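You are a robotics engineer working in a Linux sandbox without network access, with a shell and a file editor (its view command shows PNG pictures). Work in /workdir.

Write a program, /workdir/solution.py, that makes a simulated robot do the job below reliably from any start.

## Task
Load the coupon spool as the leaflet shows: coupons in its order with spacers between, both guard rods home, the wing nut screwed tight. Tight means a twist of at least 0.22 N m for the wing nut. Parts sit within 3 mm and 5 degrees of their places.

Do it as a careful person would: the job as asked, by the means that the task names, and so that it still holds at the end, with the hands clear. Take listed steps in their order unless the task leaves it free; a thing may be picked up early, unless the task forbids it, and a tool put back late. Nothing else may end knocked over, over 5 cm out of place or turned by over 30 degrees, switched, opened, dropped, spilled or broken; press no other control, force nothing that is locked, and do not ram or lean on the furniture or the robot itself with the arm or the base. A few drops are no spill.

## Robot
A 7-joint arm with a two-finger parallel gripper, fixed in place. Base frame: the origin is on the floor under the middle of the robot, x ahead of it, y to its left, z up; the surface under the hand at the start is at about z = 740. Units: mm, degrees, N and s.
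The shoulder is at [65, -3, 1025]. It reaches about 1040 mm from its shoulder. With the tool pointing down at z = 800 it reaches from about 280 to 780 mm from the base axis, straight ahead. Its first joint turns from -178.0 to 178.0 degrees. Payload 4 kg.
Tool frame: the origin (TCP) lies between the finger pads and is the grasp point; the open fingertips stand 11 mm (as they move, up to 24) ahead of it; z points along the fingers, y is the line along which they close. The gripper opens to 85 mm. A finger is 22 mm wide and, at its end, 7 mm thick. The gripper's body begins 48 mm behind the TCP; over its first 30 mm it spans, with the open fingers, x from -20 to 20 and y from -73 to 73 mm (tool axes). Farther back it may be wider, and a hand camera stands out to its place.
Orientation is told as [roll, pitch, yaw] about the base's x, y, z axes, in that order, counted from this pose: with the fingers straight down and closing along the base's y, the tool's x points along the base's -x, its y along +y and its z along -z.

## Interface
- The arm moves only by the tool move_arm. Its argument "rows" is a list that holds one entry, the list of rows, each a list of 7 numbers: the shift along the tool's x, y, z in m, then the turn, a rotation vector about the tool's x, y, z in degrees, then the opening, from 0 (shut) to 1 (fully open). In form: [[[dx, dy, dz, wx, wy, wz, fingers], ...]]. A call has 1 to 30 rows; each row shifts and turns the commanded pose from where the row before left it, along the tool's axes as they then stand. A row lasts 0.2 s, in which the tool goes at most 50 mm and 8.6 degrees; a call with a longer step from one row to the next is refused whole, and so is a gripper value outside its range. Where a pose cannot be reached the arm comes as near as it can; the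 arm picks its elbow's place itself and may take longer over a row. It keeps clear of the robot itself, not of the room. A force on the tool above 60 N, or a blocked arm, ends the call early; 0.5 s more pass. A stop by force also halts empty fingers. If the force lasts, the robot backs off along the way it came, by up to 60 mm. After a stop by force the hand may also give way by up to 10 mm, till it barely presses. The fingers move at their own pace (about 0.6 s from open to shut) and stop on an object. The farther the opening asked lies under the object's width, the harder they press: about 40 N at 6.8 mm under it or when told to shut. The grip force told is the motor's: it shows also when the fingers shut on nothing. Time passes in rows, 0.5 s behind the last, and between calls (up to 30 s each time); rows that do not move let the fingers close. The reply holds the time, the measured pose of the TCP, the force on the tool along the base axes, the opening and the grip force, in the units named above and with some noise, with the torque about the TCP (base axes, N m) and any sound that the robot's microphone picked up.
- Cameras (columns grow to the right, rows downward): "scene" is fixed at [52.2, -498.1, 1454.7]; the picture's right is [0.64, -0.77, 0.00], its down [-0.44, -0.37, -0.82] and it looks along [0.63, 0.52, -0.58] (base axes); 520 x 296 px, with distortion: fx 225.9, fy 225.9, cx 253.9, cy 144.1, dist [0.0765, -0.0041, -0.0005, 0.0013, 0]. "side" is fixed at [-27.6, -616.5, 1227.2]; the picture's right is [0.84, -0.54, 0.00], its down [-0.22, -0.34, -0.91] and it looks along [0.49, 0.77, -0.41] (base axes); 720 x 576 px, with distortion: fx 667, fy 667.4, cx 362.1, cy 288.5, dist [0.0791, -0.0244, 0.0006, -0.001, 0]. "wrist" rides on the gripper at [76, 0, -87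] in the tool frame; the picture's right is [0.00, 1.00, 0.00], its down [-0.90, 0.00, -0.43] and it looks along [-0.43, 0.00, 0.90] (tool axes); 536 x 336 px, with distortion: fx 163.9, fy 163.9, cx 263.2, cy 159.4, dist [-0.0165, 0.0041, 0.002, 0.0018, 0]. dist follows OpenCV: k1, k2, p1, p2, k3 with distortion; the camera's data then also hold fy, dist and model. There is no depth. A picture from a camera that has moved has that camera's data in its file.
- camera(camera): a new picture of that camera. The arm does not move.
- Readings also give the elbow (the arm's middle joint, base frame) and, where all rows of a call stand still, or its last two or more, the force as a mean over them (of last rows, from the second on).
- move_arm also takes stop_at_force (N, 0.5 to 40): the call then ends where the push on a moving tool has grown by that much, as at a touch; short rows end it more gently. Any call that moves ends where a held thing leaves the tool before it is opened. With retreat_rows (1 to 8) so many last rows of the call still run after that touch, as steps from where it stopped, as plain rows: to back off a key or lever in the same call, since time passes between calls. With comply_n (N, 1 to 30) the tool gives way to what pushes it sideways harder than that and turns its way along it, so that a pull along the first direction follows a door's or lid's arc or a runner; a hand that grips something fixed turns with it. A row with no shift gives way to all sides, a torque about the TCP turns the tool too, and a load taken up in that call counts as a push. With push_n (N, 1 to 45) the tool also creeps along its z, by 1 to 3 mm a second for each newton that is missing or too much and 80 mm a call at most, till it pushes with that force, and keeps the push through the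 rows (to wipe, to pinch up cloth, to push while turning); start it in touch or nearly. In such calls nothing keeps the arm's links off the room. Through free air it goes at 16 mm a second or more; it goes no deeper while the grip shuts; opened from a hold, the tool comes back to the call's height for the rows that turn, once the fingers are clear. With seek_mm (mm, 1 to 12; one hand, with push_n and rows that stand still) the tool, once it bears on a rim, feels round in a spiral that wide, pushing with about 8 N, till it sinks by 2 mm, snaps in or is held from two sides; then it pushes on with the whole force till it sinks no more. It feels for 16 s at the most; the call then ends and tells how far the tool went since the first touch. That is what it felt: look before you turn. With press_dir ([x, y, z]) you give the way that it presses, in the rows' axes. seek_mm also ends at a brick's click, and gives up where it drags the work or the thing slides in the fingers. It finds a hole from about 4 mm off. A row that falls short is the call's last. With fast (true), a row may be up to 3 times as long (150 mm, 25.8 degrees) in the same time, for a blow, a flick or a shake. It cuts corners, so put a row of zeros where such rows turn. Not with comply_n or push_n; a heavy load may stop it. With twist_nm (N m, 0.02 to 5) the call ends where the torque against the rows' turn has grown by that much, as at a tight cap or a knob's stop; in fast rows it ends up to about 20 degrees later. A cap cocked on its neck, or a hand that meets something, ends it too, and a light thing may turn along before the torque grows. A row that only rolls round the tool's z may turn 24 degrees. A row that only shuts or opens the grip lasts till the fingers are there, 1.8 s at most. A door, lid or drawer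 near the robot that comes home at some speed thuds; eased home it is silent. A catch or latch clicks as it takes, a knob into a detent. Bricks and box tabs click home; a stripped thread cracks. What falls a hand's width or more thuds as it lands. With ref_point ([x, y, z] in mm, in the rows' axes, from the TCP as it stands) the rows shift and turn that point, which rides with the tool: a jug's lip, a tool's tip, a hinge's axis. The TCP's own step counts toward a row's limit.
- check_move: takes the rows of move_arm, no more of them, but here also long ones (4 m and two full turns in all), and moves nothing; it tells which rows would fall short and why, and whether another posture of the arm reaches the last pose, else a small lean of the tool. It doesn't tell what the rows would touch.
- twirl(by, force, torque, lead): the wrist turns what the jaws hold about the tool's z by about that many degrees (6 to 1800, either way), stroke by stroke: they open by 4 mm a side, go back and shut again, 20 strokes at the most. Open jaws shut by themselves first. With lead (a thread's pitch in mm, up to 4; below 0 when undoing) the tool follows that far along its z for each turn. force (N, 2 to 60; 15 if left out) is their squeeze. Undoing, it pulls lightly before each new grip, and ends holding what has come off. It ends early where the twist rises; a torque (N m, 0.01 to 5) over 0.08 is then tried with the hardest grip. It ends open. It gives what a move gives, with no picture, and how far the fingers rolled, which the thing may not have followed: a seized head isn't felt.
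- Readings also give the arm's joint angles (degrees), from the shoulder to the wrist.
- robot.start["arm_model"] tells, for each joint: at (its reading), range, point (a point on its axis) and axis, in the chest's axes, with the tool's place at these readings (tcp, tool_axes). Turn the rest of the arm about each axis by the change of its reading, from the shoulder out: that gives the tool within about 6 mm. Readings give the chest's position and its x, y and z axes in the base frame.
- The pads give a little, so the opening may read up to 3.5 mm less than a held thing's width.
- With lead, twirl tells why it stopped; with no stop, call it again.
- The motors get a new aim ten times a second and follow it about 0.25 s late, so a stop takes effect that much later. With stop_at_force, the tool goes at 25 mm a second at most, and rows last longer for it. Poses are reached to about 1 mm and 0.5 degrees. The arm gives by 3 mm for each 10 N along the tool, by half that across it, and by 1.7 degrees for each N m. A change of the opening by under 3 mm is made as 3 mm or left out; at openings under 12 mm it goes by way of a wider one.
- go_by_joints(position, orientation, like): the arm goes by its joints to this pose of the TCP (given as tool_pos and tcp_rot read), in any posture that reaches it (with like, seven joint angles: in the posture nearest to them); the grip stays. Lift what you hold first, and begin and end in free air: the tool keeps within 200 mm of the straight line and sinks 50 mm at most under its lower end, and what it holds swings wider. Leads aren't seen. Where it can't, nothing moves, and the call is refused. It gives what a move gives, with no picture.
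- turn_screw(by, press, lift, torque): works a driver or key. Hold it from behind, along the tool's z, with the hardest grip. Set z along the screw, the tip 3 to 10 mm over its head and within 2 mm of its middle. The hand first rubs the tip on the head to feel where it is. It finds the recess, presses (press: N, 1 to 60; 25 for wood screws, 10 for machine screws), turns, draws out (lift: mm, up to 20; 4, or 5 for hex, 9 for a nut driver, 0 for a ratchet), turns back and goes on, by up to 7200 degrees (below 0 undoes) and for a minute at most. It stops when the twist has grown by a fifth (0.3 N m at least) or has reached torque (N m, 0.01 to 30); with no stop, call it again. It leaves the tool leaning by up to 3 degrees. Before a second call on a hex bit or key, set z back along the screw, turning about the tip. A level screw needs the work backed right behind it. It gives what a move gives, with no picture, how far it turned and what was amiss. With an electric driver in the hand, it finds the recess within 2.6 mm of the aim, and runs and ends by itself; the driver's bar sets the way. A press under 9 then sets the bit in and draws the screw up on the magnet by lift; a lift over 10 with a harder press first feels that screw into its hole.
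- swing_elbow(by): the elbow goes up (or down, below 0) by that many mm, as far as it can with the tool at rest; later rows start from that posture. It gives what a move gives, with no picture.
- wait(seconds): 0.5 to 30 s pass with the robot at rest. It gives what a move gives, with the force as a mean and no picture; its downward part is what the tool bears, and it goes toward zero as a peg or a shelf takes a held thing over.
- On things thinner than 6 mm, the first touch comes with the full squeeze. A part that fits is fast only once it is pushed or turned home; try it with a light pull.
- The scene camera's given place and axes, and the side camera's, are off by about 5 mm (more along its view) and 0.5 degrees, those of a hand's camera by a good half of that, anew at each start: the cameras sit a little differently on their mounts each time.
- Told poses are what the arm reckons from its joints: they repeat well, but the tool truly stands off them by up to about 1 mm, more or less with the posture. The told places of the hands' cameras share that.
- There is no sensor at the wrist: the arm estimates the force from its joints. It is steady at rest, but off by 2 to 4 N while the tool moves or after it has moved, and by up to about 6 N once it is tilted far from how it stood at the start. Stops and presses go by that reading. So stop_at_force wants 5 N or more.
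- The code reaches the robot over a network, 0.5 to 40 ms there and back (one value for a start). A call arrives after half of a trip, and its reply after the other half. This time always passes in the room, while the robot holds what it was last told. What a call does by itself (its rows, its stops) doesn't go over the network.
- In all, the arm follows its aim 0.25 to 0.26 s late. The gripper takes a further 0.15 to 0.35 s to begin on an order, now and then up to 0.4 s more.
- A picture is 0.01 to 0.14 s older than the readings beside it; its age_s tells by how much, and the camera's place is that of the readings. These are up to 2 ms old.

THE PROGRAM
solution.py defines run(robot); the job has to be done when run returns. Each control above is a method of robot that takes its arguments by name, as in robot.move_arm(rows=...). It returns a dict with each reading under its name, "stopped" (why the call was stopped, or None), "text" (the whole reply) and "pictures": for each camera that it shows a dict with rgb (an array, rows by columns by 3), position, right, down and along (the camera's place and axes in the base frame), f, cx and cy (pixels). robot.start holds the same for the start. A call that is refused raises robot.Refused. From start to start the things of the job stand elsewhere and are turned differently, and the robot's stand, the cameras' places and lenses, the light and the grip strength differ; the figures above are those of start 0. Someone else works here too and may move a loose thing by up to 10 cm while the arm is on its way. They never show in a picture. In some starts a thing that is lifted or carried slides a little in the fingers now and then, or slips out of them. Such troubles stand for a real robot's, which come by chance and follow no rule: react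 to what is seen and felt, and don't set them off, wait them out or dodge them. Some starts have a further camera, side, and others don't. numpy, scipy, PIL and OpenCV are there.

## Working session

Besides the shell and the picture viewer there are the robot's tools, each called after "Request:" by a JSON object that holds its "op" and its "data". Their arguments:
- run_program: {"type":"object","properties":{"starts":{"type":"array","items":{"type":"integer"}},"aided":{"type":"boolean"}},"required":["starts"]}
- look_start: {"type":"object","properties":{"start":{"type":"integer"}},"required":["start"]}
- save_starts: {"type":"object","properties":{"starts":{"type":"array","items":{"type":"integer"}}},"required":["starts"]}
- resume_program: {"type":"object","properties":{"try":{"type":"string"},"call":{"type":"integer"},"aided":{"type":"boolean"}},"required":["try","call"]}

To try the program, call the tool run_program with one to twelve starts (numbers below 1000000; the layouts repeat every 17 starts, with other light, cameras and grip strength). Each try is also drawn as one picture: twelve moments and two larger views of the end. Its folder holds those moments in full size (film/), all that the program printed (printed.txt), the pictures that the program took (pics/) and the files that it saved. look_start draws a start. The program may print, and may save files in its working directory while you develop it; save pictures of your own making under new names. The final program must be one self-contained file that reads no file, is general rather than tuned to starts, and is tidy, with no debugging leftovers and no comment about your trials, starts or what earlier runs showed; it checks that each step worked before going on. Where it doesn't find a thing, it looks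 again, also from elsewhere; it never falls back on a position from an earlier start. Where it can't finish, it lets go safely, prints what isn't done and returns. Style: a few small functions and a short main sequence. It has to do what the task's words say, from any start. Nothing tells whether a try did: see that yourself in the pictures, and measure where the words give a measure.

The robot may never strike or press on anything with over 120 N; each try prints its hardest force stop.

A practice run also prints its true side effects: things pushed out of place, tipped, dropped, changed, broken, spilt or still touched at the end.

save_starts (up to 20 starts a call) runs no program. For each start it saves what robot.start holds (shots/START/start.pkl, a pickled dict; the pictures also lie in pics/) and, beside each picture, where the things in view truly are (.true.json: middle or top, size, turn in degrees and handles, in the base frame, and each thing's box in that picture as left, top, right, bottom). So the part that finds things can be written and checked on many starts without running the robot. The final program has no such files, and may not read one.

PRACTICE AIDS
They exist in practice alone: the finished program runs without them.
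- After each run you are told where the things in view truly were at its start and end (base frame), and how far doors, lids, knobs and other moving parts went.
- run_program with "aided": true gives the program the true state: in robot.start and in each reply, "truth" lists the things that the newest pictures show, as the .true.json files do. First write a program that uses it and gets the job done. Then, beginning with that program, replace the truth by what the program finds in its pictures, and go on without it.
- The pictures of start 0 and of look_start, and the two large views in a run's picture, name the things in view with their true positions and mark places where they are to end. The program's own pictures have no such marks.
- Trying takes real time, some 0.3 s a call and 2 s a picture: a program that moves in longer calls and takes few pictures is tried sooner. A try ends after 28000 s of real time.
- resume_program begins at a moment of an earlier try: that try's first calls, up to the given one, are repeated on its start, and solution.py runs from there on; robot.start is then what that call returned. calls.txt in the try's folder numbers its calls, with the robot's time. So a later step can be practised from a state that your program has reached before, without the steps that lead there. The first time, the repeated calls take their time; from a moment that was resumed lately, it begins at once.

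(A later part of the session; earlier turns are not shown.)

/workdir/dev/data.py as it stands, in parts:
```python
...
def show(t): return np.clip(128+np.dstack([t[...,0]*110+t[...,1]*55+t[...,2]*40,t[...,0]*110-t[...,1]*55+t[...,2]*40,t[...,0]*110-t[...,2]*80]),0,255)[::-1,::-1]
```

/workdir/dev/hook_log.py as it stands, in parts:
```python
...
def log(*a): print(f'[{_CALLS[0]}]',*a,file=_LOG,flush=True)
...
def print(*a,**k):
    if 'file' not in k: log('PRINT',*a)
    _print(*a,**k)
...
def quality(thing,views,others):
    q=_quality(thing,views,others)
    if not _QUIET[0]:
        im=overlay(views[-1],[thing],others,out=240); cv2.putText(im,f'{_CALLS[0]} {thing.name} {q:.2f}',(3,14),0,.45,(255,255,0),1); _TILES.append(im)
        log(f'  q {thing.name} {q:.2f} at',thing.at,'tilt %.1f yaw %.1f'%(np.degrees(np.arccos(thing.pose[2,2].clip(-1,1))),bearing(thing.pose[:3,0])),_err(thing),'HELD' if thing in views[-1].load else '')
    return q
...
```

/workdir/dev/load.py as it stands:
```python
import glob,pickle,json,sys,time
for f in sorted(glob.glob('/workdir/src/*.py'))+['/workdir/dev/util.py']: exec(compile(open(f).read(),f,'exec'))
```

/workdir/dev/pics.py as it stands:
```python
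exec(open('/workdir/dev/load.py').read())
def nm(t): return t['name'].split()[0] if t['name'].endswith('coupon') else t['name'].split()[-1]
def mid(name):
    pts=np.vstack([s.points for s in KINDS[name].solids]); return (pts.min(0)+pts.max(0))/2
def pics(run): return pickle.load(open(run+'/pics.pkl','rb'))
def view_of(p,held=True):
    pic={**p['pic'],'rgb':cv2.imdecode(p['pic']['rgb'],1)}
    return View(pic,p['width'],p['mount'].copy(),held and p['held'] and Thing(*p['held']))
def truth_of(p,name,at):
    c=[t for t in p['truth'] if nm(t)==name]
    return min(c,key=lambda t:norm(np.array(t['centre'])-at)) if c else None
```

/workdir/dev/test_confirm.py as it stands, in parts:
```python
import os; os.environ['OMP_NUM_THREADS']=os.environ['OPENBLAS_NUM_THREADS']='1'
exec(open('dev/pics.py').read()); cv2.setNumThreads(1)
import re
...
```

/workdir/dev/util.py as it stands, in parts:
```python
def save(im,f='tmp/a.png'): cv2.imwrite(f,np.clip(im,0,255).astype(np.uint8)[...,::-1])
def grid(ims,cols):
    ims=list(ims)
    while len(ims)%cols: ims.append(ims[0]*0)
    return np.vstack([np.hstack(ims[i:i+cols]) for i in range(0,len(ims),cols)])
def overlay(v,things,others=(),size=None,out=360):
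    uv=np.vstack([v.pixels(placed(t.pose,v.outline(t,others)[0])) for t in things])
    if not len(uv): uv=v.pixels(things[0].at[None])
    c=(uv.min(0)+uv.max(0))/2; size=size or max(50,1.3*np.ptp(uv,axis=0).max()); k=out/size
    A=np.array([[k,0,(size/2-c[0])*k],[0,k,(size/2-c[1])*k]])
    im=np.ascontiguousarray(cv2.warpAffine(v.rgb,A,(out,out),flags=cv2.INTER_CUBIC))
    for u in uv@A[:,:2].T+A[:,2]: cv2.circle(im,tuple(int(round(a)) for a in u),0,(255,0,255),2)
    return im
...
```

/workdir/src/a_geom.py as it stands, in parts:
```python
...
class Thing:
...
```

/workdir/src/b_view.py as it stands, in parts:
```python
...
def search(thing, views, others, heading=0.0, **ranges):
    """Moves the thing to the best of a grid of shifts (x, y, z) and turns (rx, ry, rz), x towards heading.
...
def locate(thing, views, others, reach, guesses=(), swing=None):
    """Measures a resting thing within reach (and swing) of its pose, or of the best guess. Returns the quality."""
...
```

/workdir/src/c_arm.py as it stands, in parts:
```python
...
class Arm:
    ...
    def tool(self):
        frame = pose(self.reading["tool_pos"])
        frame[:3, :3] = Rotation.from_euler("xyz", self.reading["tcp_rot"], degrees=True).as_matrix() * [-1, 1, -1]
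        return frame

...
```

Request:
{"op": "run_program", "data": {"starts": [42,43,48,49], "aided": true}}

```text
start 42: the program ran to its end; ended at 699 s after 445 calls; force stops 0; side effects: none; picture: runs/023_start42/film.png
truly, at the start (base frame, mm): spool base middle [443.0, 397.0, 817.0], turned 164.0 degrees; copper disc coupon middle [248.0, 487.0, 764.0], turned 113.0 degrees; spool spacer middle [368.0, 177.0, 747.0], turned 134.0 degrees; scaled disc coupon middle [331.0, 615.0, 764.0], turned 113.0 degrees; spool spacer middle [419.0, 217.0, 747.0], turned 109.0 degrees; brass disc coupon middle [176.0, 550.0, 764.0], turned 113.0 degrees; spool spacer middle [545.0, 81.0, 747.0], turned 162.0 degrees; coated disc coupon middle [325.0, 519.0, 764.0], turned 113.0 degrees; spool spacer middle [428.0, 159.0, 747.0], turned 108.0 degrees; aluminium disc coupon middle [254.0, 582.0, 764.0], turned 113.0 degrees; spool spacer middle [499.0, 100.0, 747.0], turned 52.0 degrees; top bar middle [294.0, 265.0, 745.0], turned -61.0 degrees; guard rod middle [661.0, 310.0, 818.0], turned 145.0 degrees; guard rod middle [710.0, 276.0, 818.0], turned 145.0 degrees; wing nut middle [564.0, 321.0, 749.0], turned -24.0 degrees; coupon peg board middle [270.0, 543.0, 754.0], turned -67.0 degrees
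truly, at the end (base frame, mm): spool base middle [443.0, 397.0, 817.0], turned 164.0 degrees; copper disc coupon middle [444.0, 397.0, 773.0], turned 71.0 degrees; spool spacer middle [443.0, 397.0, 783.0], turned -160.0 degrees; scaled disc coupon middle [443.0, 397.0, 792.0], turned 100.0 degrees; spool spacer middle [443.0, 397.0, 821.0], turned 119.0 degrees; brass disc coupon middle [444.0, 397.0, 811.0], turned 80.0 degrees; spool spacer middle [444.0, 397.0, 859.0], turned -169.0 degrees; coated disc coupon middle [443.0, 397.0, 830.0], turned 98.0 degrees; spool spacer middle [443.0, 397.0, 802.0], turned 103.0 degrees; aluminium disc coupon middle [443.0, 397.0, 849.0], turned 82.0 degrees; spool spacer middle [443.0, 397.0, 840.0], turned 81.0 degrees; top bar middle [443.0, 398.0, 871.0], turned 164.0 degrees; guard rod middle [501.0, 380.0, 820.0], turned 163.0 degrees; guard rod middle [386.0, 415.0, 820.0], turned 163.0 degrees; wing nut middle [443.0, 397.0, 894.0], turned -91.0 degrees; coupon peg board middle [270.0, 543.0, 754.0], turned -67.0 degrees
Trouble with the nut: the part slipped out of the fingers
Trouble with the nut: the nut was not gripped squarely
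Trouble with the nut: the arm fell short of its aim
Trouble with the nut: the arm fell short of its aim
Trouble with the nut: the arm fell short of its aim
Trouble with the nut: the arm fell short of its aim
Trouble with the nut: the arm fell short of its aim
Trouble with the nut: the arm fell short of its aim
Not done: tightening; the nut could not be done.
The hand could not withdraw: the arm fell short of its aim

start 43: the program ran to its end; ended at 622 s after 408 calls; force stops 0; side effects: none; picture: runs/023_start43/film.png
truly, at the start (base frame, mm): spool base middle [539.0, 416.0, 817.0], turned -127.0 degrees; copper disc coupon middle [278.0, 452.0, 764.0], turned 127.0 degrees; spool spacer middle [447.0, 219.0, 747.0], turned 144.0 degrees; scaled disc coupon middle [326.0, 596.0, 764.0], turned 127.0 degrees; spool spacer middle [427.0, 165.0, 747.0], turned 148.0 degrees; brass disc coupon middle [192.0, 495.0, 764.0], turned 127.0 degrees; spool spacer middle [629.0, 67.0, 747.0], turned 147.0 degrees; coated disc coupon middle [345.0, 503.0, 764.0], turned 127.0 degrees; spool spacer middle [593.0, 212.0, 747.0], turned 80.0 degrees; aluminium disc coupon middle [259.0, 546.0, 764.0], turned 127.0 degrees; spool spacer middle [522.0, 83.0, 747.0], turned -3.0 degrees; top bar middle [350.0, 285.0, 745.0], turned 111.0 degrees; guard rod middle [699.0, 245.0, 818.0], turned 128.0 degrees; guard rod middle [735.0, 198.0, 818.0], turned 128.0 degrees; wing nut middle [658.0, 373.0, 749.0], turned 174.0 degrees; rod holder middle [715.0, 222.0, 760.0], turned -52.0 degrees
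truly, at the end (base frame, mm): spool base middle [539.0, 416.0, 817.0], turned -127.0 degrees; copper disc coupon middle [539.0, 416.0, 773.0], turned 96.0 degrees; spool spacer middle [539.0, 415.0, 802.0], turned 163.0 degrees; scaled disc coupon middle [539.0, 416.0, 792.0], turned 98.0 degrees; spool spacer middle [540.0, 416.0, 783.0], turned 168.0 degrees; brass disc coupon middle [540.0, 416.0, 811.0], turned 95.0 degrees; spool spacer middle [539.0, 416.0, 840.0], turned -175.0 degrees; coated disc coupon middle [539.0, 416.0, 830.0], turned 102.0 degrees; spool spacer middle [540.0, 416.0, 859.0], turned 72.0 degrees; aluminium disc coupon middle [539.0, 416.0, 849.0], turned 89.0 degrees; spool spacer middle [539.0, 415.0, 821.0], turned 12.0 degrees; top bar middle [539.0, 416.0, 871.0], turned 53.0 degrees; guard rod middle [502.0, 368.0, 820.0], turned 142.0 degrees; guard rod middle [576.0, 464.0, 820.0], turned 144.0 degrees; wing nut middle [539.0, 416.0, 894.0], turned 67.0 degrees; leaflet middle [819.0, 503.0, 873.0], turned -48.0 degrees
Trouble with the nut: the arm fell short of its aim
Trouble with the nut: the arm fell short of its aim
Trouble with the nut: the arm fell short of its aim
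Trouble with the nut: the arm fell short of its aim
Trouble with the nut: the arm fell short of its aim
Trouble with the nut: the arm fell short of its aim
Not done: tightening; the nut could not be done.
The hand could not withdraw: the arm fell short of its aim

start 48: the program ran to its end; ended at 619 s after 401 calls; force stops 0; side effects: none; picture: runs/023_start48/film.png
truly, at the start (base frame, mm): spool base middle [420.0, 415.0, 817.0], turned 119.0 degrees; copper disc coupon middle [259.0, 515.0, 764.0], turned 143.0 degrees; spool spacer middle [379.0, 243.0, 747.0], turned 103.0 degrees; scaled disc coupon middle [267.0, 668.0, 764.0], turned 143.0 degrees; spool spacer middle [378.0, 175.0, 747.0], turned -54.0 degrees; brass disc coupon middle [165.0, 534.0, 764.0], turned 143.0 degrees; spool spacer middle [602.0, 103.0, 747.0], turned 126.0 degrees; coated disc coupon middle [310.0, 582.0, 764.0], turned 143.0 degrees; spool spacer middle [419.0, 191.0, 747.0], turned -133.0 degrees; aluminium disc coupon middle [216.0, 601.0, 764.0], turned 143.0 degrees; spool spacer middle [623.0, 175.0, 747.0], turned 150.0 degrees; top bar middle [154.0, 378.0, 745.0], turned 141.0 degrees; guard rod middle [684.0, 319.0, 818.0], turned 115.0 degrees; guard rod middle [710.0, 264.0, 818.0], turned 115.0 degrees; wing nut middle [560.0, 230.0, 749.0], turned -173.0 degrees; coupon peg board middle [250.0, 575.0, 754.0], turned -37.0 degrees
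truly, at the end (base frame, mm): spool base middle [420.0, 415.0, 817.0], turned 119.0 degrees; copper disc coupon middle [421.0, 415.0, 773.0], turned 98.0 degrees; spool spacer middle [421.0, 415.0, 802.0], turned 99.0 degrees; scaled disc coupon middle [420.0, 415.0, 792.0], turned 100.0 degrees; spool spacer middle [421.0, 415.0, 783.0], turned -78.0 degrees; brass disc coupon middle [420.0, 415.0, 811.0], turned 105.0 degrees; spool spacer middle [420.0, 415.0, 840.0], turned -175.0 degrees; coated disc coupon middle [420.0, 415.0, 830.0], turned 158.0 degrees; spool spacer middle [420.0, 414.0, 821.0], turned -50.0 degrees; aluminium disc coupon middle [420.0, 415.0, 849.0], turned 141.0 degrees; spool spacer middle [420.0, 415.0, 859.0], turned -152.0 degrees; top bar middle [420.0, 416.0, 871.0], turned 120.0 degrees; guard rod middle [450.0, 363.0, 820.0], turned 136.0 degrees; guard rod middle [391.0, 468.0, 820.0], turned 166.0 degrees; wing nut middle [420.0, 415.0, 894.0], turned 90.0 degrees; coupon peg board middle [250.0, 575.0, 754.0], turned -37.0 degrees
Trouble with the spacer: the spacer is not where it was
Trouble with the spacer: the base is not where it was
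Trouble with the nut: the arm fell short of its aim
Trouble with the nut: the arm fell short of its aim
Trouble with the nut: the arm fell short of its aim
Trouble with the nut: the arm fell short of its aim
Trouble with the nut: the arm fell short of its aim
Trouble with the nut: the arm fell short of its aim
Not done: tightening; the nut could not be done.
The hand could not withdraw: the arm fell short of its aim

start 49: the program ran to its end; ended at 915 s after 586 calls; force stops 0; side effects: none; picture: runs/023_start49/film.png
truly, at the start (base frame, mm): spool base middle [471.0, 432.0, 817.0], turned 23.0 degrees; copper disc coupon middle [247.0, 532.0, 764.0], turned 114.0 degrees; spool spacer middle [394.0, 155.0, 747.0], turned 103.0 degrees; scaled disc coupon middle [327.0, 662.0, 764.0], turned 114.0 degrees; spool spacer middle [488.0, 122.0, 747.0], turned 141.0 degrees; brass disc coupon middle [174.0, 593.0, 764.0], turned 114.0 degrees; spool spacer middle [566.0, 210.0, 747.0], turned 89.0 degrees; coated disc coupon middle [324.0, 566.0, 764.0], turned 114.0 degrees; spool spacer middle [465.0, 212.0, 747.0], turned 153.0 degrees; aluminium disc coupon middle [250.0, 627.0, 764.0], turned 114.0 degrees; spool spacer middle [580.0, 132.0, 747.0], turned 159.0 degrees; top bar middle [328.0, 295.0, 745.0], turned -87.0 degrees; guard rod middle [702.0, 280.0, 818.0], turned 96.0 degrees; guard rod middle [708.0, 221.0, 818.0], turned 96.0 degrees; wing nut middle [496.0, 270.0, 749.0], turned -137.0 degrees; coupon peg board middle [268.0, 588.0, 754.0], turned -66.0 degrees
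truly, at the end (base frame, mm): spool base middle [471.0, 432.0, 817.0], turned 23.0 degrees; copper disc coupon middle [471.0, 432.0, 773.0], turned 93.0 degrees; spool spacer middle [472.0, 432.0, 783.0], turned 125.0 degrees; scaled disc coupon middle [471.0, 432.0, 792.0], turned 90.0 degrees; spool spacer middle [471.0, 431.0, 821.0], turned 175.0 degrees; brass disc coupon middle [471.0, 432.0, 811.0], turned 89.0 degrees; spool spacer middle [471.0, 432.0, 859.0], turned 114.0 degrees; coated disc coupon middle [471.0, 432.0, 830.0], turned 108.0 degrees; spool spacer middle [471.0, 432.0, 802.0], turned 169.0 degrees; aluminium disc coupon middle [471.0, 432.0, 849.0], turned 92.0 degrees; spool spacer middle [471.0, 432.0, 840.0], turned -162.0 degrees; top bar middle [471.0, 432.0, 871.0], turned -156.0 degrees; guard rod middle [416.0, 409.0, 820.0], turned 126.0 degrees; guard rod middle [527.0, 456.0, 820.0], turned 111.0 degrees; wing nut middle [471.0, 432.0, 893.0], turned 80.0 degrees; leaflet middle [637.0, 619.0, 873.0], turned -48.0 degrees
Trouble with the spacer: the spacer is not where it was
Trouble with the nut: the nut is not where it was
Trouble with the nut: the nut is not where it was
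Trouble with the nut: the nut is not where it was
Trouble with the nut: the nut is not where it was
Trouble with the nut: the nut is not seen on the post
Trouble with the nut: the nut is not seen on the post
Trouble with the nut: the nut is not seen on the post
Trouble with the nut: the arm fell short of its aim
Trouble with the nut: the arm fell short of its aim
Trouble with the nut: the arm fell short of its aim
Not done: tightening; the nut could not be done.
The hand could not withdraw: the arm fell short of its aim
```

```bash
cd /workdir; for s in 43 48; do n=$(grep -n "> tighten" runs/023_start$s/log.txt | head -1 | cut -d: -f1); sed -n "$n,+42p" runs/023_start$s/log.txt | cut -c1-230 | grep -v "wait T" | head -32; echo; done
```

```text
[321] > tighten nut False
[322]     mv 5  [538.7, 415.7, 939.9] [0.2, 0.0, -139.1] F [-1.7, -0.8, 1.0] T -0.04 w 84.9 0.0 j [43, 50, 6, 48, -4, 82, 2] t 476.6 
[323]   q base 0.93 at [538.61 415.46 739.98] tilt 0.0 yaw -127.3 err [-0.36 -0.55 -0.27] true tilt 0 yaw -127.0 
[323]   q bar 0.86 at [539.09 416.37 864.98] tilt 0.0 yaw -127.4 err [ 0.09  0.37 -1.01] true tilt 0 yaw 52.0 
[323]   q nut 0.66 at [538.67 415.34 883.81] tilt 0.0 yaw 36.4 err [-0.33 -0.66  0.81] true tilt 0 yaw 37.0 
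[324]     mv 5  [538.8, 415.8, 940.4] [0.2, 0.0, -143.5] F [-1.0, -0.5, 2.1] T 0.04 w 53.9 0.0 j [43, 50, 7, 48, -5, 82, -2] t 478.3 
[325]     mv 7 {'stop_at_force': 7} [538.7, 415.7, 910.5] [0.2, 0.0, -143.5] F [-0.3, -0.4, 2.2] T 0.02 w 53.9 0.0 j [43, 51, 6, 52, -5, 78, -2] t 480.3 
[326]   q base 0.92 at [538.95 415.69 739.98] tilt 0.0 yaw -127.6 err [-0.01 -0.31 -0.27] true tilt 0 yaw -127.0 
[326]   q bar 0.94 at [539.12 416.18 864.98] tilt 0.0 yaw -127.6 err [ 0.12  0.18 -1.01] true tilt 0 yaw 52.0 
[326]   q nut 0.66 at [539.06 415.48 883.11] tilt 0.0 yaw 37.0 err [ 0.07 -0.52  0.11] true tilt 0 yaw 37.0 
[327]     mv 2  [539.1, 415.6, 910.4] [-0.2, 0.0, -143.1] F [-0.6, 0.3, 1.2] T 0.08 w 53.9 0.0 j [43, 51, 6, 52, -5, 77, -1] t 481.4 
[328]     mv 1  [539.3, 415.5, 910.8] [-0.1, 0.0, -143.1] F [-0.2, 0.0, 0.5] T 0.06 w 17.7 26.6 j [43, 51, 6, 52, -5, 77, -1] t 483.4 
[328] > stroke 360
[329]     mv 14  [539.4, 415.8, 910.4] [0.0, 0.0, 120.9] F [-1.3, 1.7, 0.5] T 0.03 w 17.7 26.6 j [51, 52, 27, 52, -21, 79, -89] t 486.7 
[332] < stroke False
[333]     mv 1  [539.4, 415.8, 910.4] [0.0, 0.0, 120.9] F [-1.5, 1.5, 0.4] T 0.06 w 54.9 0.1 j [51, 52, 27, 52, -21, 79, -89] t 491.1 
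[334]   q base 0.78 at [537.59 417.1  739.98] tilt 0.0 yaw -127.4 err [-1.38  1.09 -0.27] true tilt 0 yaw -127.0 
[334]   q bar 0.83 at [538.34 416.15 864.98] tilt 0.0 yaw -127.5 err [-0.66  0.15 -1.01] true tilt 0 yaw 53.0 
[334]   q nut 0.48 at [537.8  417.14 882.44] tilt 0.0 yaw 119.1 err [-1.2   1.14 -0.56] true tilt 0 yaw -59.0 
[335]     mv 24  [537.8, 417.0, 909.3] [0.0, -0.1, -61.0] F [0.4, 1.0, -0.7] T -0.08 w 54.9 0.0 j [37, 52, -11, 51, 9, 78, 74] t 496.9 
[336]     mv 1  [538.3, 417.2, 909.8] [0.2, -0.1, -61.0] F [2.9, 2.5, 1.0] T -0.07 w 17.7 28.6 j [37, 52, -11, 52, 9, 77, 74] t 498.4 
[336] > stroke 360
[337]     mv 24  [540.1, 413.9, 909.5] [-0.1, 0.1, 121.0] F [1.4, -1.1, 0.9] T -0.07 w 17.7 28.4 j [51, 52, 27, 53, -21, 79, -89] t 503.7 
[340] < stroke False
[341]     mv 1  [540.1, 413.9, 909.5] [-0.1, 0.1, 121.0] F [-1.0, 2.2, 0.8] T -0.09 w 54.2 0.0 j [51, 52, 27, 53, -21, 79, -89] t 508.3 
[342]   q base 0.76 at [537.4  416.92 739.98] tilt 0.0 yaw -127.4 err [-1.57  0.91 -0.27] true tilt 0 yaw -127.0 
[342]   q bar 0.85 at [538.09 415.87 864.98] tilt 0.0 yaw -127.5 err [-0.91 -0.13 -1.01] true tilt 0 yaw 53.0 
[342]   q nut 0.61 at [537.62 417.02 880.58] tilt 0.0 yaw 122.8 err [-1.38  1.03 -1.42] true tilt 0 yaw 123.0 
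[343]     mv 24  [537.7, 416.7, 907.7] [0.2, 0.1, -57.2] F [-1.4, 0.8, 0.2] T -0.09 w 54.9 0.0 j [37, 52, -11, 52, 9, 77, 77] t 514.0 
[344]     mv 1  [538.0, 417.2, 907.7] [0.2, 0.1, -57.2] F [1.2, 2.4, 0.4] T 0.01 w 17.7 26.3 j [37, 52, -11, 52, 9, 77, 77] t 516.0 
[344] > stroke 360
[345]     mv 24  [538.7, 414.0, 908.3] [-0.2, 0.4, 67.9] F [-1.3, -5.8, 0.4] T -0.14 w 17.7 26.9 j [20, 76, -99, 50, 85, 106, 176] t 520.6 

[365] > tighten nut False
[366]     mv 5  [418.7, 415.6, 940.5] [-0.1, 0.0, -130.8] F [0.1, 0.3, 0.0] T -0.04 w 85.2 0.0 j [50, 37, 2, 73, -1, 70, 1] t 560.7 
[367]   q base 0.74 at [418.08 415.16 739.99] tilt 0.0 yaw -61.0 err [-1.9   0.16 -0.26] true tilt 0 yaw 119.0 
[367]   q bar 0.82 at [419.83 416.59 864.99] tilt 0.0 yaw -60.4 err [-0.17  0.59 -1.  ] true tilt 0 yaw 120.0 
[367]   q nut 0.57 at [418.16 415.17 880.48] tilt 0.0 yaw 78.5 err [-1.84  0.17 -2.52] true tilt 0 yaw -106.0 
[368]     mv 8  [417.6, 414.9, 937.0] [0.0, 0.0, -101.6] F [-0.7, 0.6, 2.1] T 0.18 w 54.0 0.1 j [46, 37, -6, 74, 4, 69, 26] t 563.2 
[369]     mv 7 {'stop_at_force': 7} [418.1, 415.4, 907.8] [0.1, 0.1, -101.6] F [-1.0, 0.2, 2.3] T 0.17 w 54.0 0.1 j [47, 39, -4, 76, 3, 64, 27] t 565.2 
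[370]   q base 0.90 at [419.57 415.58 739.99] tilt 0.0 yaw -60.8 err [-0.41  0.58 -0.26] true tilt 0 yaw 119.0 
[370]   q bar 0.91 at [420.03 416.71 864.99] tilt 0.0 yaw -60.3 err [ 0.03  0.71 -1.  ] true tilt 0 yaw 120.0 
[370]   q nut 0.52 at [419.96 415.54 881.98] tilt 0.0 yaw 73.8 err [-0.04  0.54 -1.02] true tilt 0 yaw -106.0 
[371]     mv 2  [419.9, 415.8, 909.7] [0.1, 0.1, -106.1] F [-1.0, -0.3, -0.1] T 0.11 w 54.0 0.0 j [47, 39, -3, 76, 2, 65, 23] t 566.5 
[372]     mv 1  [420.3, 415.6, 909.7] [0.2, 0.2, -106.1] F [1.8, -0.1, 0.4] T 0.04 w 17.6 18.0 j [47, 39, -3, 76, 2, 65, 23] t 568.4 
[372] > stroke 360
[373]     mv 17  [420.4, 415.4, 909.3] [-0.3, -0.2, 129.0] F [3.0, 2.4, -0.2] T 0.01 w 17.6 18.1 j [64, 40, 28, 77, -20, 67, -85] t 572.3 
[376] < stroke False
[377]     mv 1  [419.8, 415.5, 909.3] [-0.3, -0.2, 128.9] F [-0.9, 0.0, 0.4] T 0.05 w 54.0 0.1 j [64, 40, 28, 77, -20, 67, -85] t 576.8 
[378]   q base 0.77 at [419.72 415.99 739.99] tilt 0.0 yaw -60.9 err [-0.26  0.99 -0.26] true tilt 0 yaw 119.0 
[378]   q bar 0.91 at [420.77 416.16 864.99] tilt 0.0 yaw -60.4 err [ 0.77  0.16 -1.  ] true tilt 0 yaw 120.0 
[378]   q nut 0.64 at [419.92 416.16 881.09] tilt 0.0 yaw 128.7 err [-0.08  1.16 -1.91] true tilt 0 yaw 130.0 
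[379]     mv 24  [419.7, 416.3, 908.2] [0.2, 0.0, -51.2] F [-1.2, 0.6, 0.0] T 0.0 w 53.6 0.1 j [40, 40, -17, 76, 12, 65, 71] t 582.4 
[380]     mv 1  [419.6, 416.3, 908.3] [0.2, 0.0, -51.2] F [-1.1, 0.5, -0.2] T -0.01 w 17.6 18.6 j [40, 40, -17, 76, 12, 65, 71] t 583.7 
[380] > stroke 360
[381]     mv 24  [420.8, 414.8, 907.7] [-0.1, 0.2, 128.8] F [1.9, 1.1, 0.2] T -0.02 w 17.6 18.0 j [64, 41, 28, 77, -19, 67, -86] t 589.0 
[384] < stroke False
[385]     mv 1  [419.7, 416.1, 908.6] [-0.1, 0.2, 129.3] F [-0.3, 0.0, 0.1] T 0.08 w 53.6 0.2 j [64, 41, 27, 77, -19, 67, -86] t 593.5 
[386]   q base 0.80 at [419.39 416.28 739.99] tilt 0.0 yaw -61.1 err [-0.59  1.28 -0.26] true tilt 0 yaw 119.0 
[386]   q bar 0.88 at [421.09 415.56 864.99] tilt 0.0 yaw -60.4 err [ 1.09 -0.44 -1.  ] true tilt 0 yaw 120.0 
[386]   q nut 0.53 at [419.52 416.42 879.97] tilt 0.0 yaw 131.0 err [-0.48  1.42 -2.03] true tilt 0 yaw -49.0 
[387]     mv 24  [419.6, 415.6, 907.3] [0.2, -0.1, -48.9] F [-1.2, -0.3, 0.0] T 0.01 w 53.6 0.0 j [39, 41, -19, 76, 14, 66, 72] t 599.1 
[388]     mv 1  [419.8, 416.2, 906.6] [-0.2, 0.1, -48.9] F [-0.5, 0.0, 1.1] T -0.02 w 17.6 17.7 j [39, 41, -19, 75, 13, 66, 72] t 601.7 
[388] > stroke 360
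[389]     mv 24  [420.2, 414.6, 908.5] [-0.2, 0.0, 92.4] F [-1.3, -4.4, -0.5] T -0.17 w 17.6 17.8 j [20, 82, -113, 75, 88, 114, 175] t 606.6 
```

```bash
cd /workdir; grep -A22 "^\[345\]     mv" runs/023_start43/log.txt | cut -c1-200 | grep -v "wait T"; sed -n 345,352p runs/023_start43/calls.txt | cut -c1-300
```

```text
[345]     mv 24  [538.7, 414.0, 908.3] [-0.2, 0.4, 67.9] F [-1.3, -5.8, 0.4] T -0.14 w 17.7 26.9 j [20, 76, -99, 50, 85, 106, 176] t 520.6 
[348] < stroke False
[349]     mv 1  [538.7, 414.0, 908.4] [-0.2, 0.4, 68.0] F [-0.8, -0.2, 0.3] T -0.11 w 54.9 0.0 j [20, 76, -98, 50, 85, 106, 176] t 525.2 
[350]   q base 0.83 at [539.42 416.12 739.98] tilt 0.0 yaw -127.4 err [ 0.46  0.12 -0.27] true tilt 0 yaw -127.0 
[350]   q bar 0.90 at [538.92 415.95 864.98] tilt 0.0 yaw -127.5 err [-0.07 -0.05 -1.01] true tilt 0 yaw 53.0 
[350]   q nut 0.68 at [539.38 416.18 882.42] tilt 0.0 yaw 68.2 err [0.38 0.18 0.42] true tilt 0 yaw -112.0 
[351]     mv 17  [539.0, 413.8, 907.4] [0.2, 0.0, 68.1] F [-1.7, -0.1, 2.9] T 0.01 w 54.9 0.0 j [21, 81, -110, 51, 95, 111, 176] t 526.3 
[351] PRINT Trouble with the nut: the arm fell short of its aim
[351] > survey 1
[352]     mv 25  [538.9, 412.4, 916.1] [0.1, 0.0, 67.6] F [-1.8, -0.5, 2.0] T -0.18 w 85.2 0.0 j [22, 81, -112, 50, 97, 113, 176] t 527.5 
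[352] PRINT Trouble with the nut: the arm fell short of its aim
[352] > survey 2
[353]     mv 25  [539.2, 410.8, 925.1] [0.1, 0.0, 67.1] F [-2.1, 0.7, 0.6] T -0.08 w 85.2 0.0 j [22, 80, -112, 50, 96, 113, 175] t 528.2 
[353] PRINT Trouble with the nut: the arm fell short of its aim
[353] > survey 3
[354]     mv 24  [62.6, 305.1, 1058.8] [0.3, 19.9, -89.4] F [-1.2, -0.2, 2.0] T 0.04 w 85.2 0.1 j [-29, 20, -135, 119, 23, 58, -24] t 533.8 
[356]     mv 10  [257.9, 233.9, 1058.7] [0.3, 20.1, -129.8] F [-2.5, -0.1, 1.7] T 0.05 w 85.2 0.0 j [-52, 27, -129, 118, 33, 63, -37] t 536.4 
[358]     mv 10  [363.3, 52.8, 1059.4] [0.0, 20.1, -169.9] F [-2.0, -0.1, 0.7] T 0.1 w 85.2 0.0 j [-78, 34, -127, 118, 42, 71, -50] t 538.9 
[360]     mv 10  [327.1, -153.3, 1060.2] [0.2, 20.0, 150.5] F [-1.3, 1.3, -1.0] T -0.01 w 85.2 0.1 j [-107, 42, -129, 118, 49, 81, -60] t 541.5 
[362]     mv 11  [556.5, -230.0, 1060.4] [0.1, 20.0, 154.9] F [-1.2, -0.1, 0.1] T 0.02 w 85.2 0.0 j [-68, 48, -92, 83, 62, 82, -44] t 544.3 
345 520.6 s move_arm
346 521.6 s wait
347 522.6 s wait
348 523.6 s wait
349 525.2 s move_arm
350 525.2 s camera
351 526.3 s move_arm
352 527.5 s move_arm
```

```bash
cd /workdir; cat > dev/show.py <<'E'
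# show.py RUN name[,name] call call ...  : overlays with the state of the NEXT picture (after measuring)
exec(open('dev/pics.py').read())
P=pics(sys.argv[1]); names=sys.argv[2].split(','); ims=[]
for c in map(int,sys.argv[3:]):
    i=[p['call'] for p in P].index(c); p=P[i]; v=view_of(p); T=[Thing(*t) for t in P[min(i+1,len(P)-1)]['things']]
    S=v.load if names==['held'] else [min([t for t in T if t.name==n],key=lambda t:norm(t.at-v.tool[:3,3])) for n in names]
    im=overlay(v,S,T,out=400); cv2.putText(im,str(c),(3,14),0,.5,(255,255,0),1); ims.append(im)
save(grid(ims,4))
E
python3 dev/show.py runs/023_start43 base 323 326 334 342; cp tmp/a.png tmp/b.png; python3 dev/show.py runs/023_start43 nut 323 326 334 342; python3 -c "
import cv2,numpy as np
cv2.imwrite('tmp/a.png',np.vstack([cv2.imread('tmp/b.png'),cv2.imread('tmp/a.png')]))"
```

```text
(no output)
```

View /workdir/tmp/a.png

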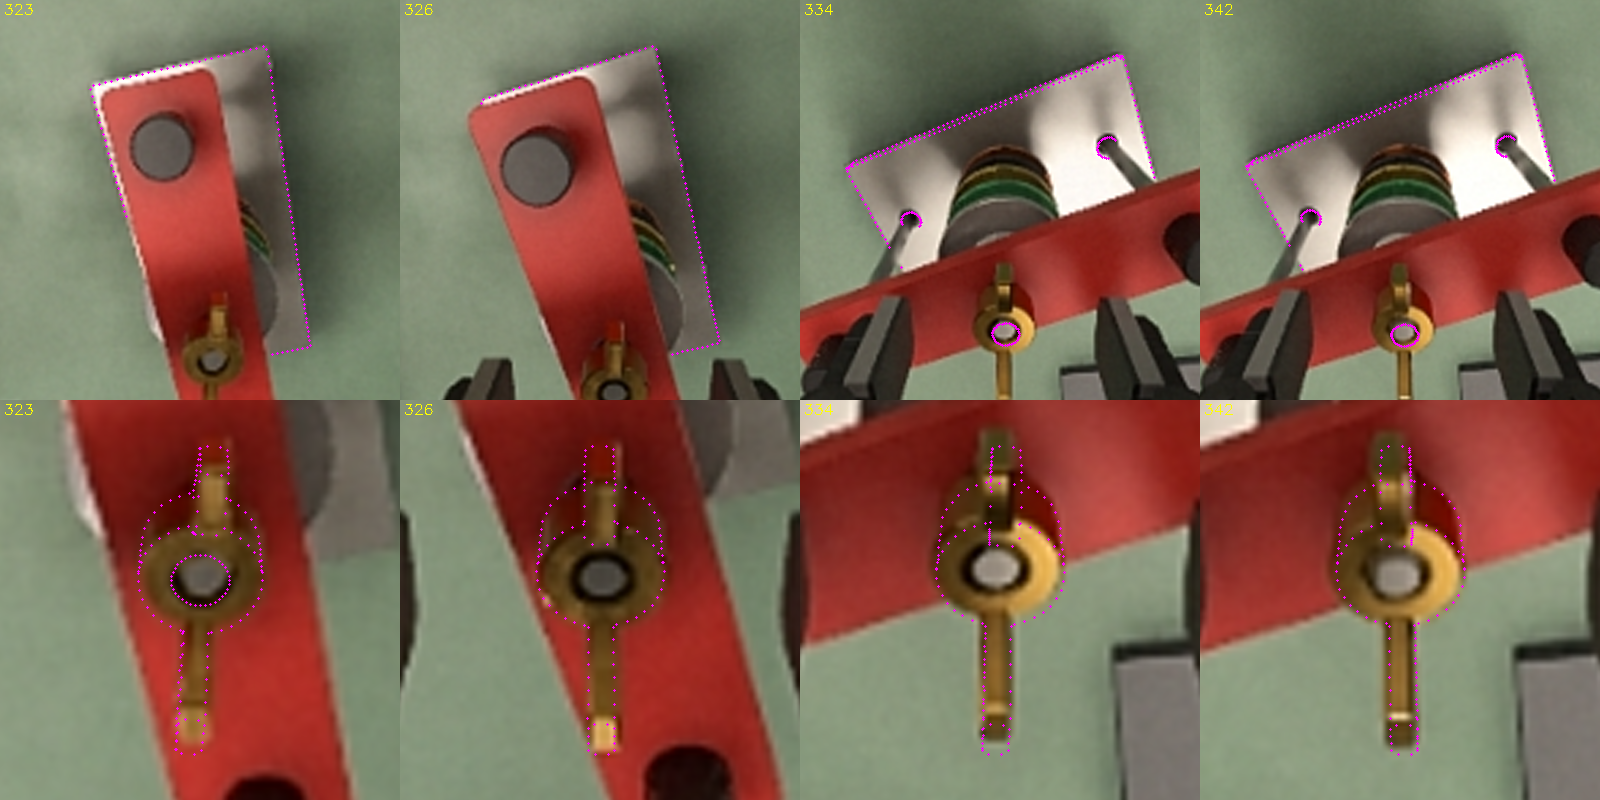

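```bash
cd /workdir; cat > dev/stat.py <<'E'
# stat.py RUN... : per run, errors at line_up (base, load), confirm qualities, troubles
import sys,re,numpy as np
for run in sys.argv[1:]:
    out=[];cur=None;ctx=''
    for l in open(run+'/log.txt'):
        m=re.search(r'> (\w+) ?(\S*)',l)
        if m:
            ctx=m.group(1)
            if ctx=='fit_part': cur=[m.group(2)[:3]]; out.append(cur); base=bar=load=None
            if ctx=='tighten': break
            if ctx=='lower':
                ref=bar if cur[0]=='rod' else base
                f=lambda e:'?' if e is None else f'{np.hypot(*e[:2]):.1f}'
                cur.append(f'b{f(ref)}l{f(load)}'+(f'd{f(load-ref)}' if load is not None and ref is not None else ''))
            if ctx in('survey','rearrange','put_back') and cur: cur.append(ctx[:3].upper())
        if '< lower False' in l: cur.append('BLOCKED')
        m=re.search(r'q (\w+) ([\d.]+) at .* err \[(.*?)\]',l)
        if m:
            e=np.array(m.group(3).split(),float); q=float(m.group(2))
            if ctx=='line_up':
                if 'HELD' in l: load=e; cur+=[f'h{q:.2f}']*(q<.7)
                elif m.group(1)=='base': base=e
                elif m.group(1)=='bar': bar=e
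            if ctx=='confirm' and m.group(1)[:3]==cur[0] and q<.65: cur.append(f'c{q:.2f}')
    print(run[5:],' | '.join(' '.join(c) for c in out))
E
python3 dev/stat.py runs/023_*; for s in 42 48 49; do grep -B4 "PRINT" runs/023_start$s/log.txt | grep -v "fell short" | cut -c1-190 | head -$([ $s = 49 ] && echo 24 || echo 12); echo; done
```

```text
023_start42 cop b0.8l0.7d1.2 | spa b0.6l0.8d0.6 | sca b0.9l0.3d0.8 | spa b0.6l0.2d0.4 | bra b1.2l0.9d1.7 | spa b0.7l0.9d0.7 | coa b1.2l0.8d1.6 | spa b0.9l0.2d0.9 | alu b1.0l0.5d0.6 | spa b0.9l0.9d0.4 | bar b0.9l0.9d0.8 | rod b0.9l0.9d1.4 | rod b0.5l0.3d0.3 c0.55 | nut REA SUR | nut c0.30 c0.26 SUR | nut c0.26 c0.31 REA REA b0.8l1.2d0.9 c0.63
023_start43 cop b0.6l0.2d0.9 | spa b0.5l0.1d0.4 | sca b0.5l0.7d0.4 | spa b0.6l0.1d0.5 | bra b0.6l0.7d0.5 | spa b0.5l0.7d0.4 | coa b0.4l0.4d0.4 | spa b0.6l0.2d0.7 | alu b0.6l0.5d0.5 | spa b0.5l1.1d0.7 | bar b0.5l0.5d0.6 | rod b0.7l1.0d0.5 | rod b0.4l0.8d0.6 | nut REA REA b0.2l0.9d1.0 c0.57
023_start48 cop b0.9l0.8d0.7 | spa SUR | spa c0.33 c0.26 b1.0l1.1d0.1 | sca b1.0l0.7d0.9 | spa b0.8l0.2d0.6 | bra b0.9l0.9d0.9 | spa SUR | spa b0.4l1.2d0.8 | coa b0.7l1.1d0.6 | spa b0.7l1.0d0.5 | alu b0.9l0.7d0.7 | spa b0.6l1.2d0.6 | bar b1.3l0.8d1.1 | rod b1.3l0.9d0.9 | rod b2.1l0.7d1.9 | nut REA b0.5l1.4d1.1 c0.49
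023_start49 cop b0.2l1.1d1.1 | spa b0.2l0.8d0.8 | sca b0.3l1.3d1.0 c0.63 | spa SUR | spa c0.13 c0.19 b0.3l0.7d0.6 | bra b0.3l1.0d1.0 | spa b0.2l0.5d0.4 | coa b0.2l0.6d0.4 | spa b0.4l0.8d0.5 | alu b0.3l0.8d0.7 | spa b0.3l0.6d0.4 | bar b0.5l0.7d0.5 | rod b1.1l0.4d0.7 | rod b1.1l0.3d1.2 | nut SUR | nut c0.25 c0.24 SUR | nut c0.28 c0.24 SUR | nut c0.27 c0.20 SUR | nut c0.20 c0.22 REA h0.67 b0.1l0.9d0.7 c0.58
[288]     mv 1  [559.7, 310.2, 766.1] [0.2, -24.0, 65.4] F [0.0, -0.9, -0.9] T -0.17 w 44.1 31.4 j [28, 48, 8, 98, -55, 26, -90] t 420.4 
[289]     mv 5  [559.7, 310.3, 810.7] [0.2, -24.0, 65.4] F [0.7, -1.6, -1.9] T 0.03 w 44.1 32.0 j [31, 43, 12, 97, -51, 32, -96] t 421.9 
[289] > rearrange
[290]     mv 30  [559.0, 310.7, 942.2] [0.0, -24.2, 65.9] F [0.2, -1.6, -1.0] T -0.09 w 36.0 0.0 j [37, 32, 22, 90, -39, 48, -111] t 425.7 STOP stopped in row 4: the held thing left the tool
[290] PRINT Trouble with the nut: the part slipped out of the fingers
--
[324]     mv 2  [539.6, 263.4, 790.9] [-0.1, -0.1, 51.6] F [0.1, -1.8, -0.2] T -0.1 w 59.8 0.0 j [38, 48, 16, 84, -15, 50, -146] t 487.2 
[325]     mv 7 {'stop_at_force': 7} [539.1, 263.5, 763.4] [-0.1, -0.1, 51.6] F [-0.1, -1.8, 0.9] T 0.03 w 59.8 0.1 j [37, 51, 15, 85, -16, 46, -145] t 489.1 
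[326]     mv 1  [540.1, 265.9, 768.6] [-0.4, -0.2, 51.5] F [-3.1, -1.2, 9.3] T -0.03 w 35.3 9.4 j [38, 50, 15, 85, -16, 47, -145] t 490.9 
[327]     mv 1  [540.0, 266.2, 770.5] [-0.4, -0.1, 51.5] F [0.0, -1.1, 0.0] T -0.02 w 60.5 0.0 j [38, 50, 15, 85, -16, 47, -146] t 492.8 
[327] PRINT Trouble with the nut: the nut was not gripped squarely
--

[52]     mv 6  [377.3, 175.9, 796.3] [-0.2, 0.0, -149.8] F [-0.9, -0.1, 2.5] T 0.15 w 38.8 0.0 j [34, 31, 8, 122, -9, 28, 10] t 87.4 
[53]   q spacer 0.15 at [380.7  175.17 740.  ] tilt 0.0 yaw 0.1 err [-38.3  -15.83   0.01] true tilt 0 yaw -133.0 
[53]   q spacer 0.26 at [390.69 173.51 751.5 ] tilt 90.0 yaw -148.4 err [-31.98 -11.51   4.5 ] true tilt 0 yaw -133.0 
[53]   q spacer 0.25 at [390.32 172.18 749.08] tilt 95.7 yaw -143.5 err [-32.87 -13.25   1.38] true tilt 0 yaw -133.0 
[53] PRINT Trouble with the spacer: the spacer is not where it was
--
[165]     mv 5  [419.7, 192.2, 810.5] [0.1, 0.0, 179.4] F [-1.6, -0.9, -2.5] T -0.15 w 24.0 25.2 j [44, 34, 22, 113, -20, 37, -9] t 249.9 
[165] > line_up (0, 0)
[166]     mv 15  [420.2, 465.2, 950.2] [-0.1, -0.2, -135.3] F [-1.8, -0.9, 0.1] T -0.13 w 24.0 25.3 j [59, 43, 14, 62, -10, 77, -1] t 253.5 
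[167]   q base 0.48 at [418.56 415.09 739.99] tilt 0.0 yaw -61.0 err [-1.43  0.07 -0.26] true tilt 0 yaw 119.0 
[167] PRINT Trouble with the spacer: the base is not where it was
--

[91]     mv 6  [488.4, 122.5, 797.9] [0.1, -0.1, -164.9] F [0.8, 2.2, -0.2] T -0.07 w 39.2 0.1 j [30, 38, 20, 106, -20, 39, 18] t 143.9 
[92]   q spacer 0.09 at [490.43 120.49 740.  ] tilt 0.0 yaw -0.0 err [-49.57  36.49   0.01] true tilt 0 yaw 142.0 
[92]   q spacer 0.11 at [496.9  118.97 751.5 ] tilt 90.1 yaw -164.5 err [-44.98  41.73   4.49] true tilt 0 yaw 142.0 
[92]   q spacer 0.04 at [489.07 121.3  739.68] tilt 7.0 yaw -1.1 err [-51.19  38.11  -0.37] true tilt 0 yaw 142.0 
[92] PRINT Trouble with the spacer: the spacer is not where it was
--
[312]     mv 6  [491.0, 276.6, 796.2] [0.1, -7.8, -48.3] F [1.0, 0.2, -0.6] T 0.1 w 60.5 0.1 j [28, 45, -15, 92, 25, 46, 75] t 469.0 
[313]   q nut 0.48 at [506.02 262.68 749.  ] tilt 89.8 yaw -133.9 err [1.37 1.   0.05] true tilt 90 yaw -137.0 
[313]   q nut 0.50 at [506.09 262.79 749.  ] tilt 90.3 yaw -134.1 err [ 1.47  1.14 -0.06] true tilt 90 yaw -137.0 
[313]   q nut 0.52 at [506.04 261.32 747.91] tilt 94.8 yaw -136.4 err [ 1.81 -0.02 -2.08] true tilt 90 yaw -137.0 
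[313] PRINT Trouble with the nut: the nut is not where it was
--
[343]     mv 6  [490.7, 277.1, 796.1] [0.0, -8.1, -46.6] F [-1.0, 0.2, 0.3] T 0.1 w 60.5 0.1 j [34, 44, -5, 93, 17, 44, 83] t 520.8 
[344]   q nut 0.46 at [505.6  262.44 749.  ] tilt 88.6 yaw -135.6 err [1.21 1.01 0.29] true tilt 90 yaw -137.0 
[344]   q nut 0.48 at [505.88 262.72 749.  ] tilt 89.9 yaw -134.7 err [1.34 1.15 0.01] true tilt 90 yaw -137.0 
[344]   q nut 0.52 at [506.08 261.22 747.59] tilt 92.6 yaw -135.9 err [ 1.75 -0.16 -1.97] true tilt 90 yaw -137.0 
[344] PRINT Trouble with the nut: the nut is not where it was
--
[373]     mv 6  [490.7, 276.1, 796.3] [-0.1, -8.1, -47.1] F [-1.4, 1.4, 1.2] T 0.06 w 60.5 0.2 j [34, 44, -5, 93, 17, 44, 83] t 571.2 
[374]   q nut 0.48 at [504.69 261.16 749.  ] tilt 89.5 yaw -139.6 err [0.91 0.29 0.11] true tilt 90 yaw -137.0 
[374]   q nut 0.46 at [505.64 262.05 749.  ] tilt 88.1 yaw -136.5 err [1.4  0.76 0.39] true tilt 90 yaw -137.0 
[374]   q nut 0.58 at [505.98 261.31 747.99] tilt 94.0 yaw -136.3 err [ 1.7  -0.04 -1.86] true tilt 90 yaw -137.0 
[374] PRINT Trouble with the nut: the nut is not where it was
--
```

```bash
cd /workdir; cat > dev/show2.py <<'E'
# show2.py run:name:call ... : refit in that picture and overlay (top row plain, bottom with overlay)
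exec(open('dev/pics.py').read())
top=[];bot=[]
for a in sys.argv[1:]:
    run,n,c=a.split(':'); P=pics('runs/'+run); p=[p for p in P if p['call']==int(c)][0]; v=view_of(p); T=[Thing(*t) for t in p['things']]
    if n=='held': t=v.load[0]; T=[]; q=quality(t,[v],[])
    else: t=min([t for t in T if t.name==n],key=lambda t:norm(t.at-v.tool[:3,3])); q=locate(t,[v],T,5)
    im=overlay(v,[t],T,out=400); cv2.putText(im,f'{a} {q:.2f}',(3,14),0,.5,(255,255,0),1); bot.append(im)
    _c=cv2.circle; cv2.circle=lambda *a:0; top.append(overlay(v,[t],T,out=400)); cv2.circle=_c
save(grid(top+bot,len(top)))
E
grep -n "q nut" runs/023_start42/log.txt | cut -c1-130 | head -12; python3 dev/show2.py 023_start48:base:167 023_start49:nut:313 023_start42:nut:285 023_start42:nut:323
```

```text
472:[283]   q nut 0.76 at [570.22 331.02 749.  ] tilt 89.7 yaw -26.6 err [ 0.84 -0.7   0.07] true tilt 90 yaw -24.0 
476:[285]   q nut 0.58 at [568.91 331.32 749.  ] tilt 88.6 yaw -24.4 err [-0.04 -0.61  0.3 ] true tilt 90 yaw -24.0 
477:[285]   q nut 0.50 at [569.67 331.24 749.  ] tilt 86.1 yaw -27.0 err [ 0.22 -0.42  0.81] true tilt 90 yaw -24.0 
505:[314]   q nut 0.30 at [444.8 397.5 883. ] tilt 0.0 yaw -18.9 err [-99.2 130.5 146. ] true tilt 90 yaw -33.0 
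510:[317]   q nut 0.26 at [442.16 397.07 883.  ] tilt 0.0 yaw 143.4 err [-101.84  130.07  146.  ] true tilt 90 yaw -33.0 
518:[321]   q nut 0.83 at [551.04 276.22 749.  ] tilt 88.2 yaw -36.8 err [-0.11 -0.4   0.38] true tilt 90 yaw -33.0 
522:[323]   q nut 0.53 at [550.15 277.23 749.  ] tilt 90.0 yaw -38.6 err [-1.34  0.85  0.  ] true tilt 90 yaw -33.0 
523:[323]   q nut 0.51 at [550.51 277.1  749.  ] tilt 90.7 yaw -41.9 err [-1.5   1.16 -0.15] true tilt 90 yaw -33.0 
550:[352]   q nut 0.26 at [444.89 397.4  883.  ] tilt 0.0 yaw -17.2 err [-96.11 126.4  146.  ] true tilt 90 yaw -36.0 
555:[355]   q nut 0.31 at [442.46 396.58 883.  ] tilt 0.0 yaw 123.2 err [-98.54 125.58 146.  ] true tilt 90 yaw -36.0 
561:[357]   q nut 0.84 at [548.86 280.55 749.  ] tilt 90.4 yaw -38.8 err [ 0.34  0.2  -0.09] true tilt 90 yaw -36.0 
565:[359]   q nut 0.55 at [548.59 280.2  749.  ] tilt 90.4 yaw -39.5 err [-0.04 -0.06 -0.08] true tilt 90 yaw -36.0 
```

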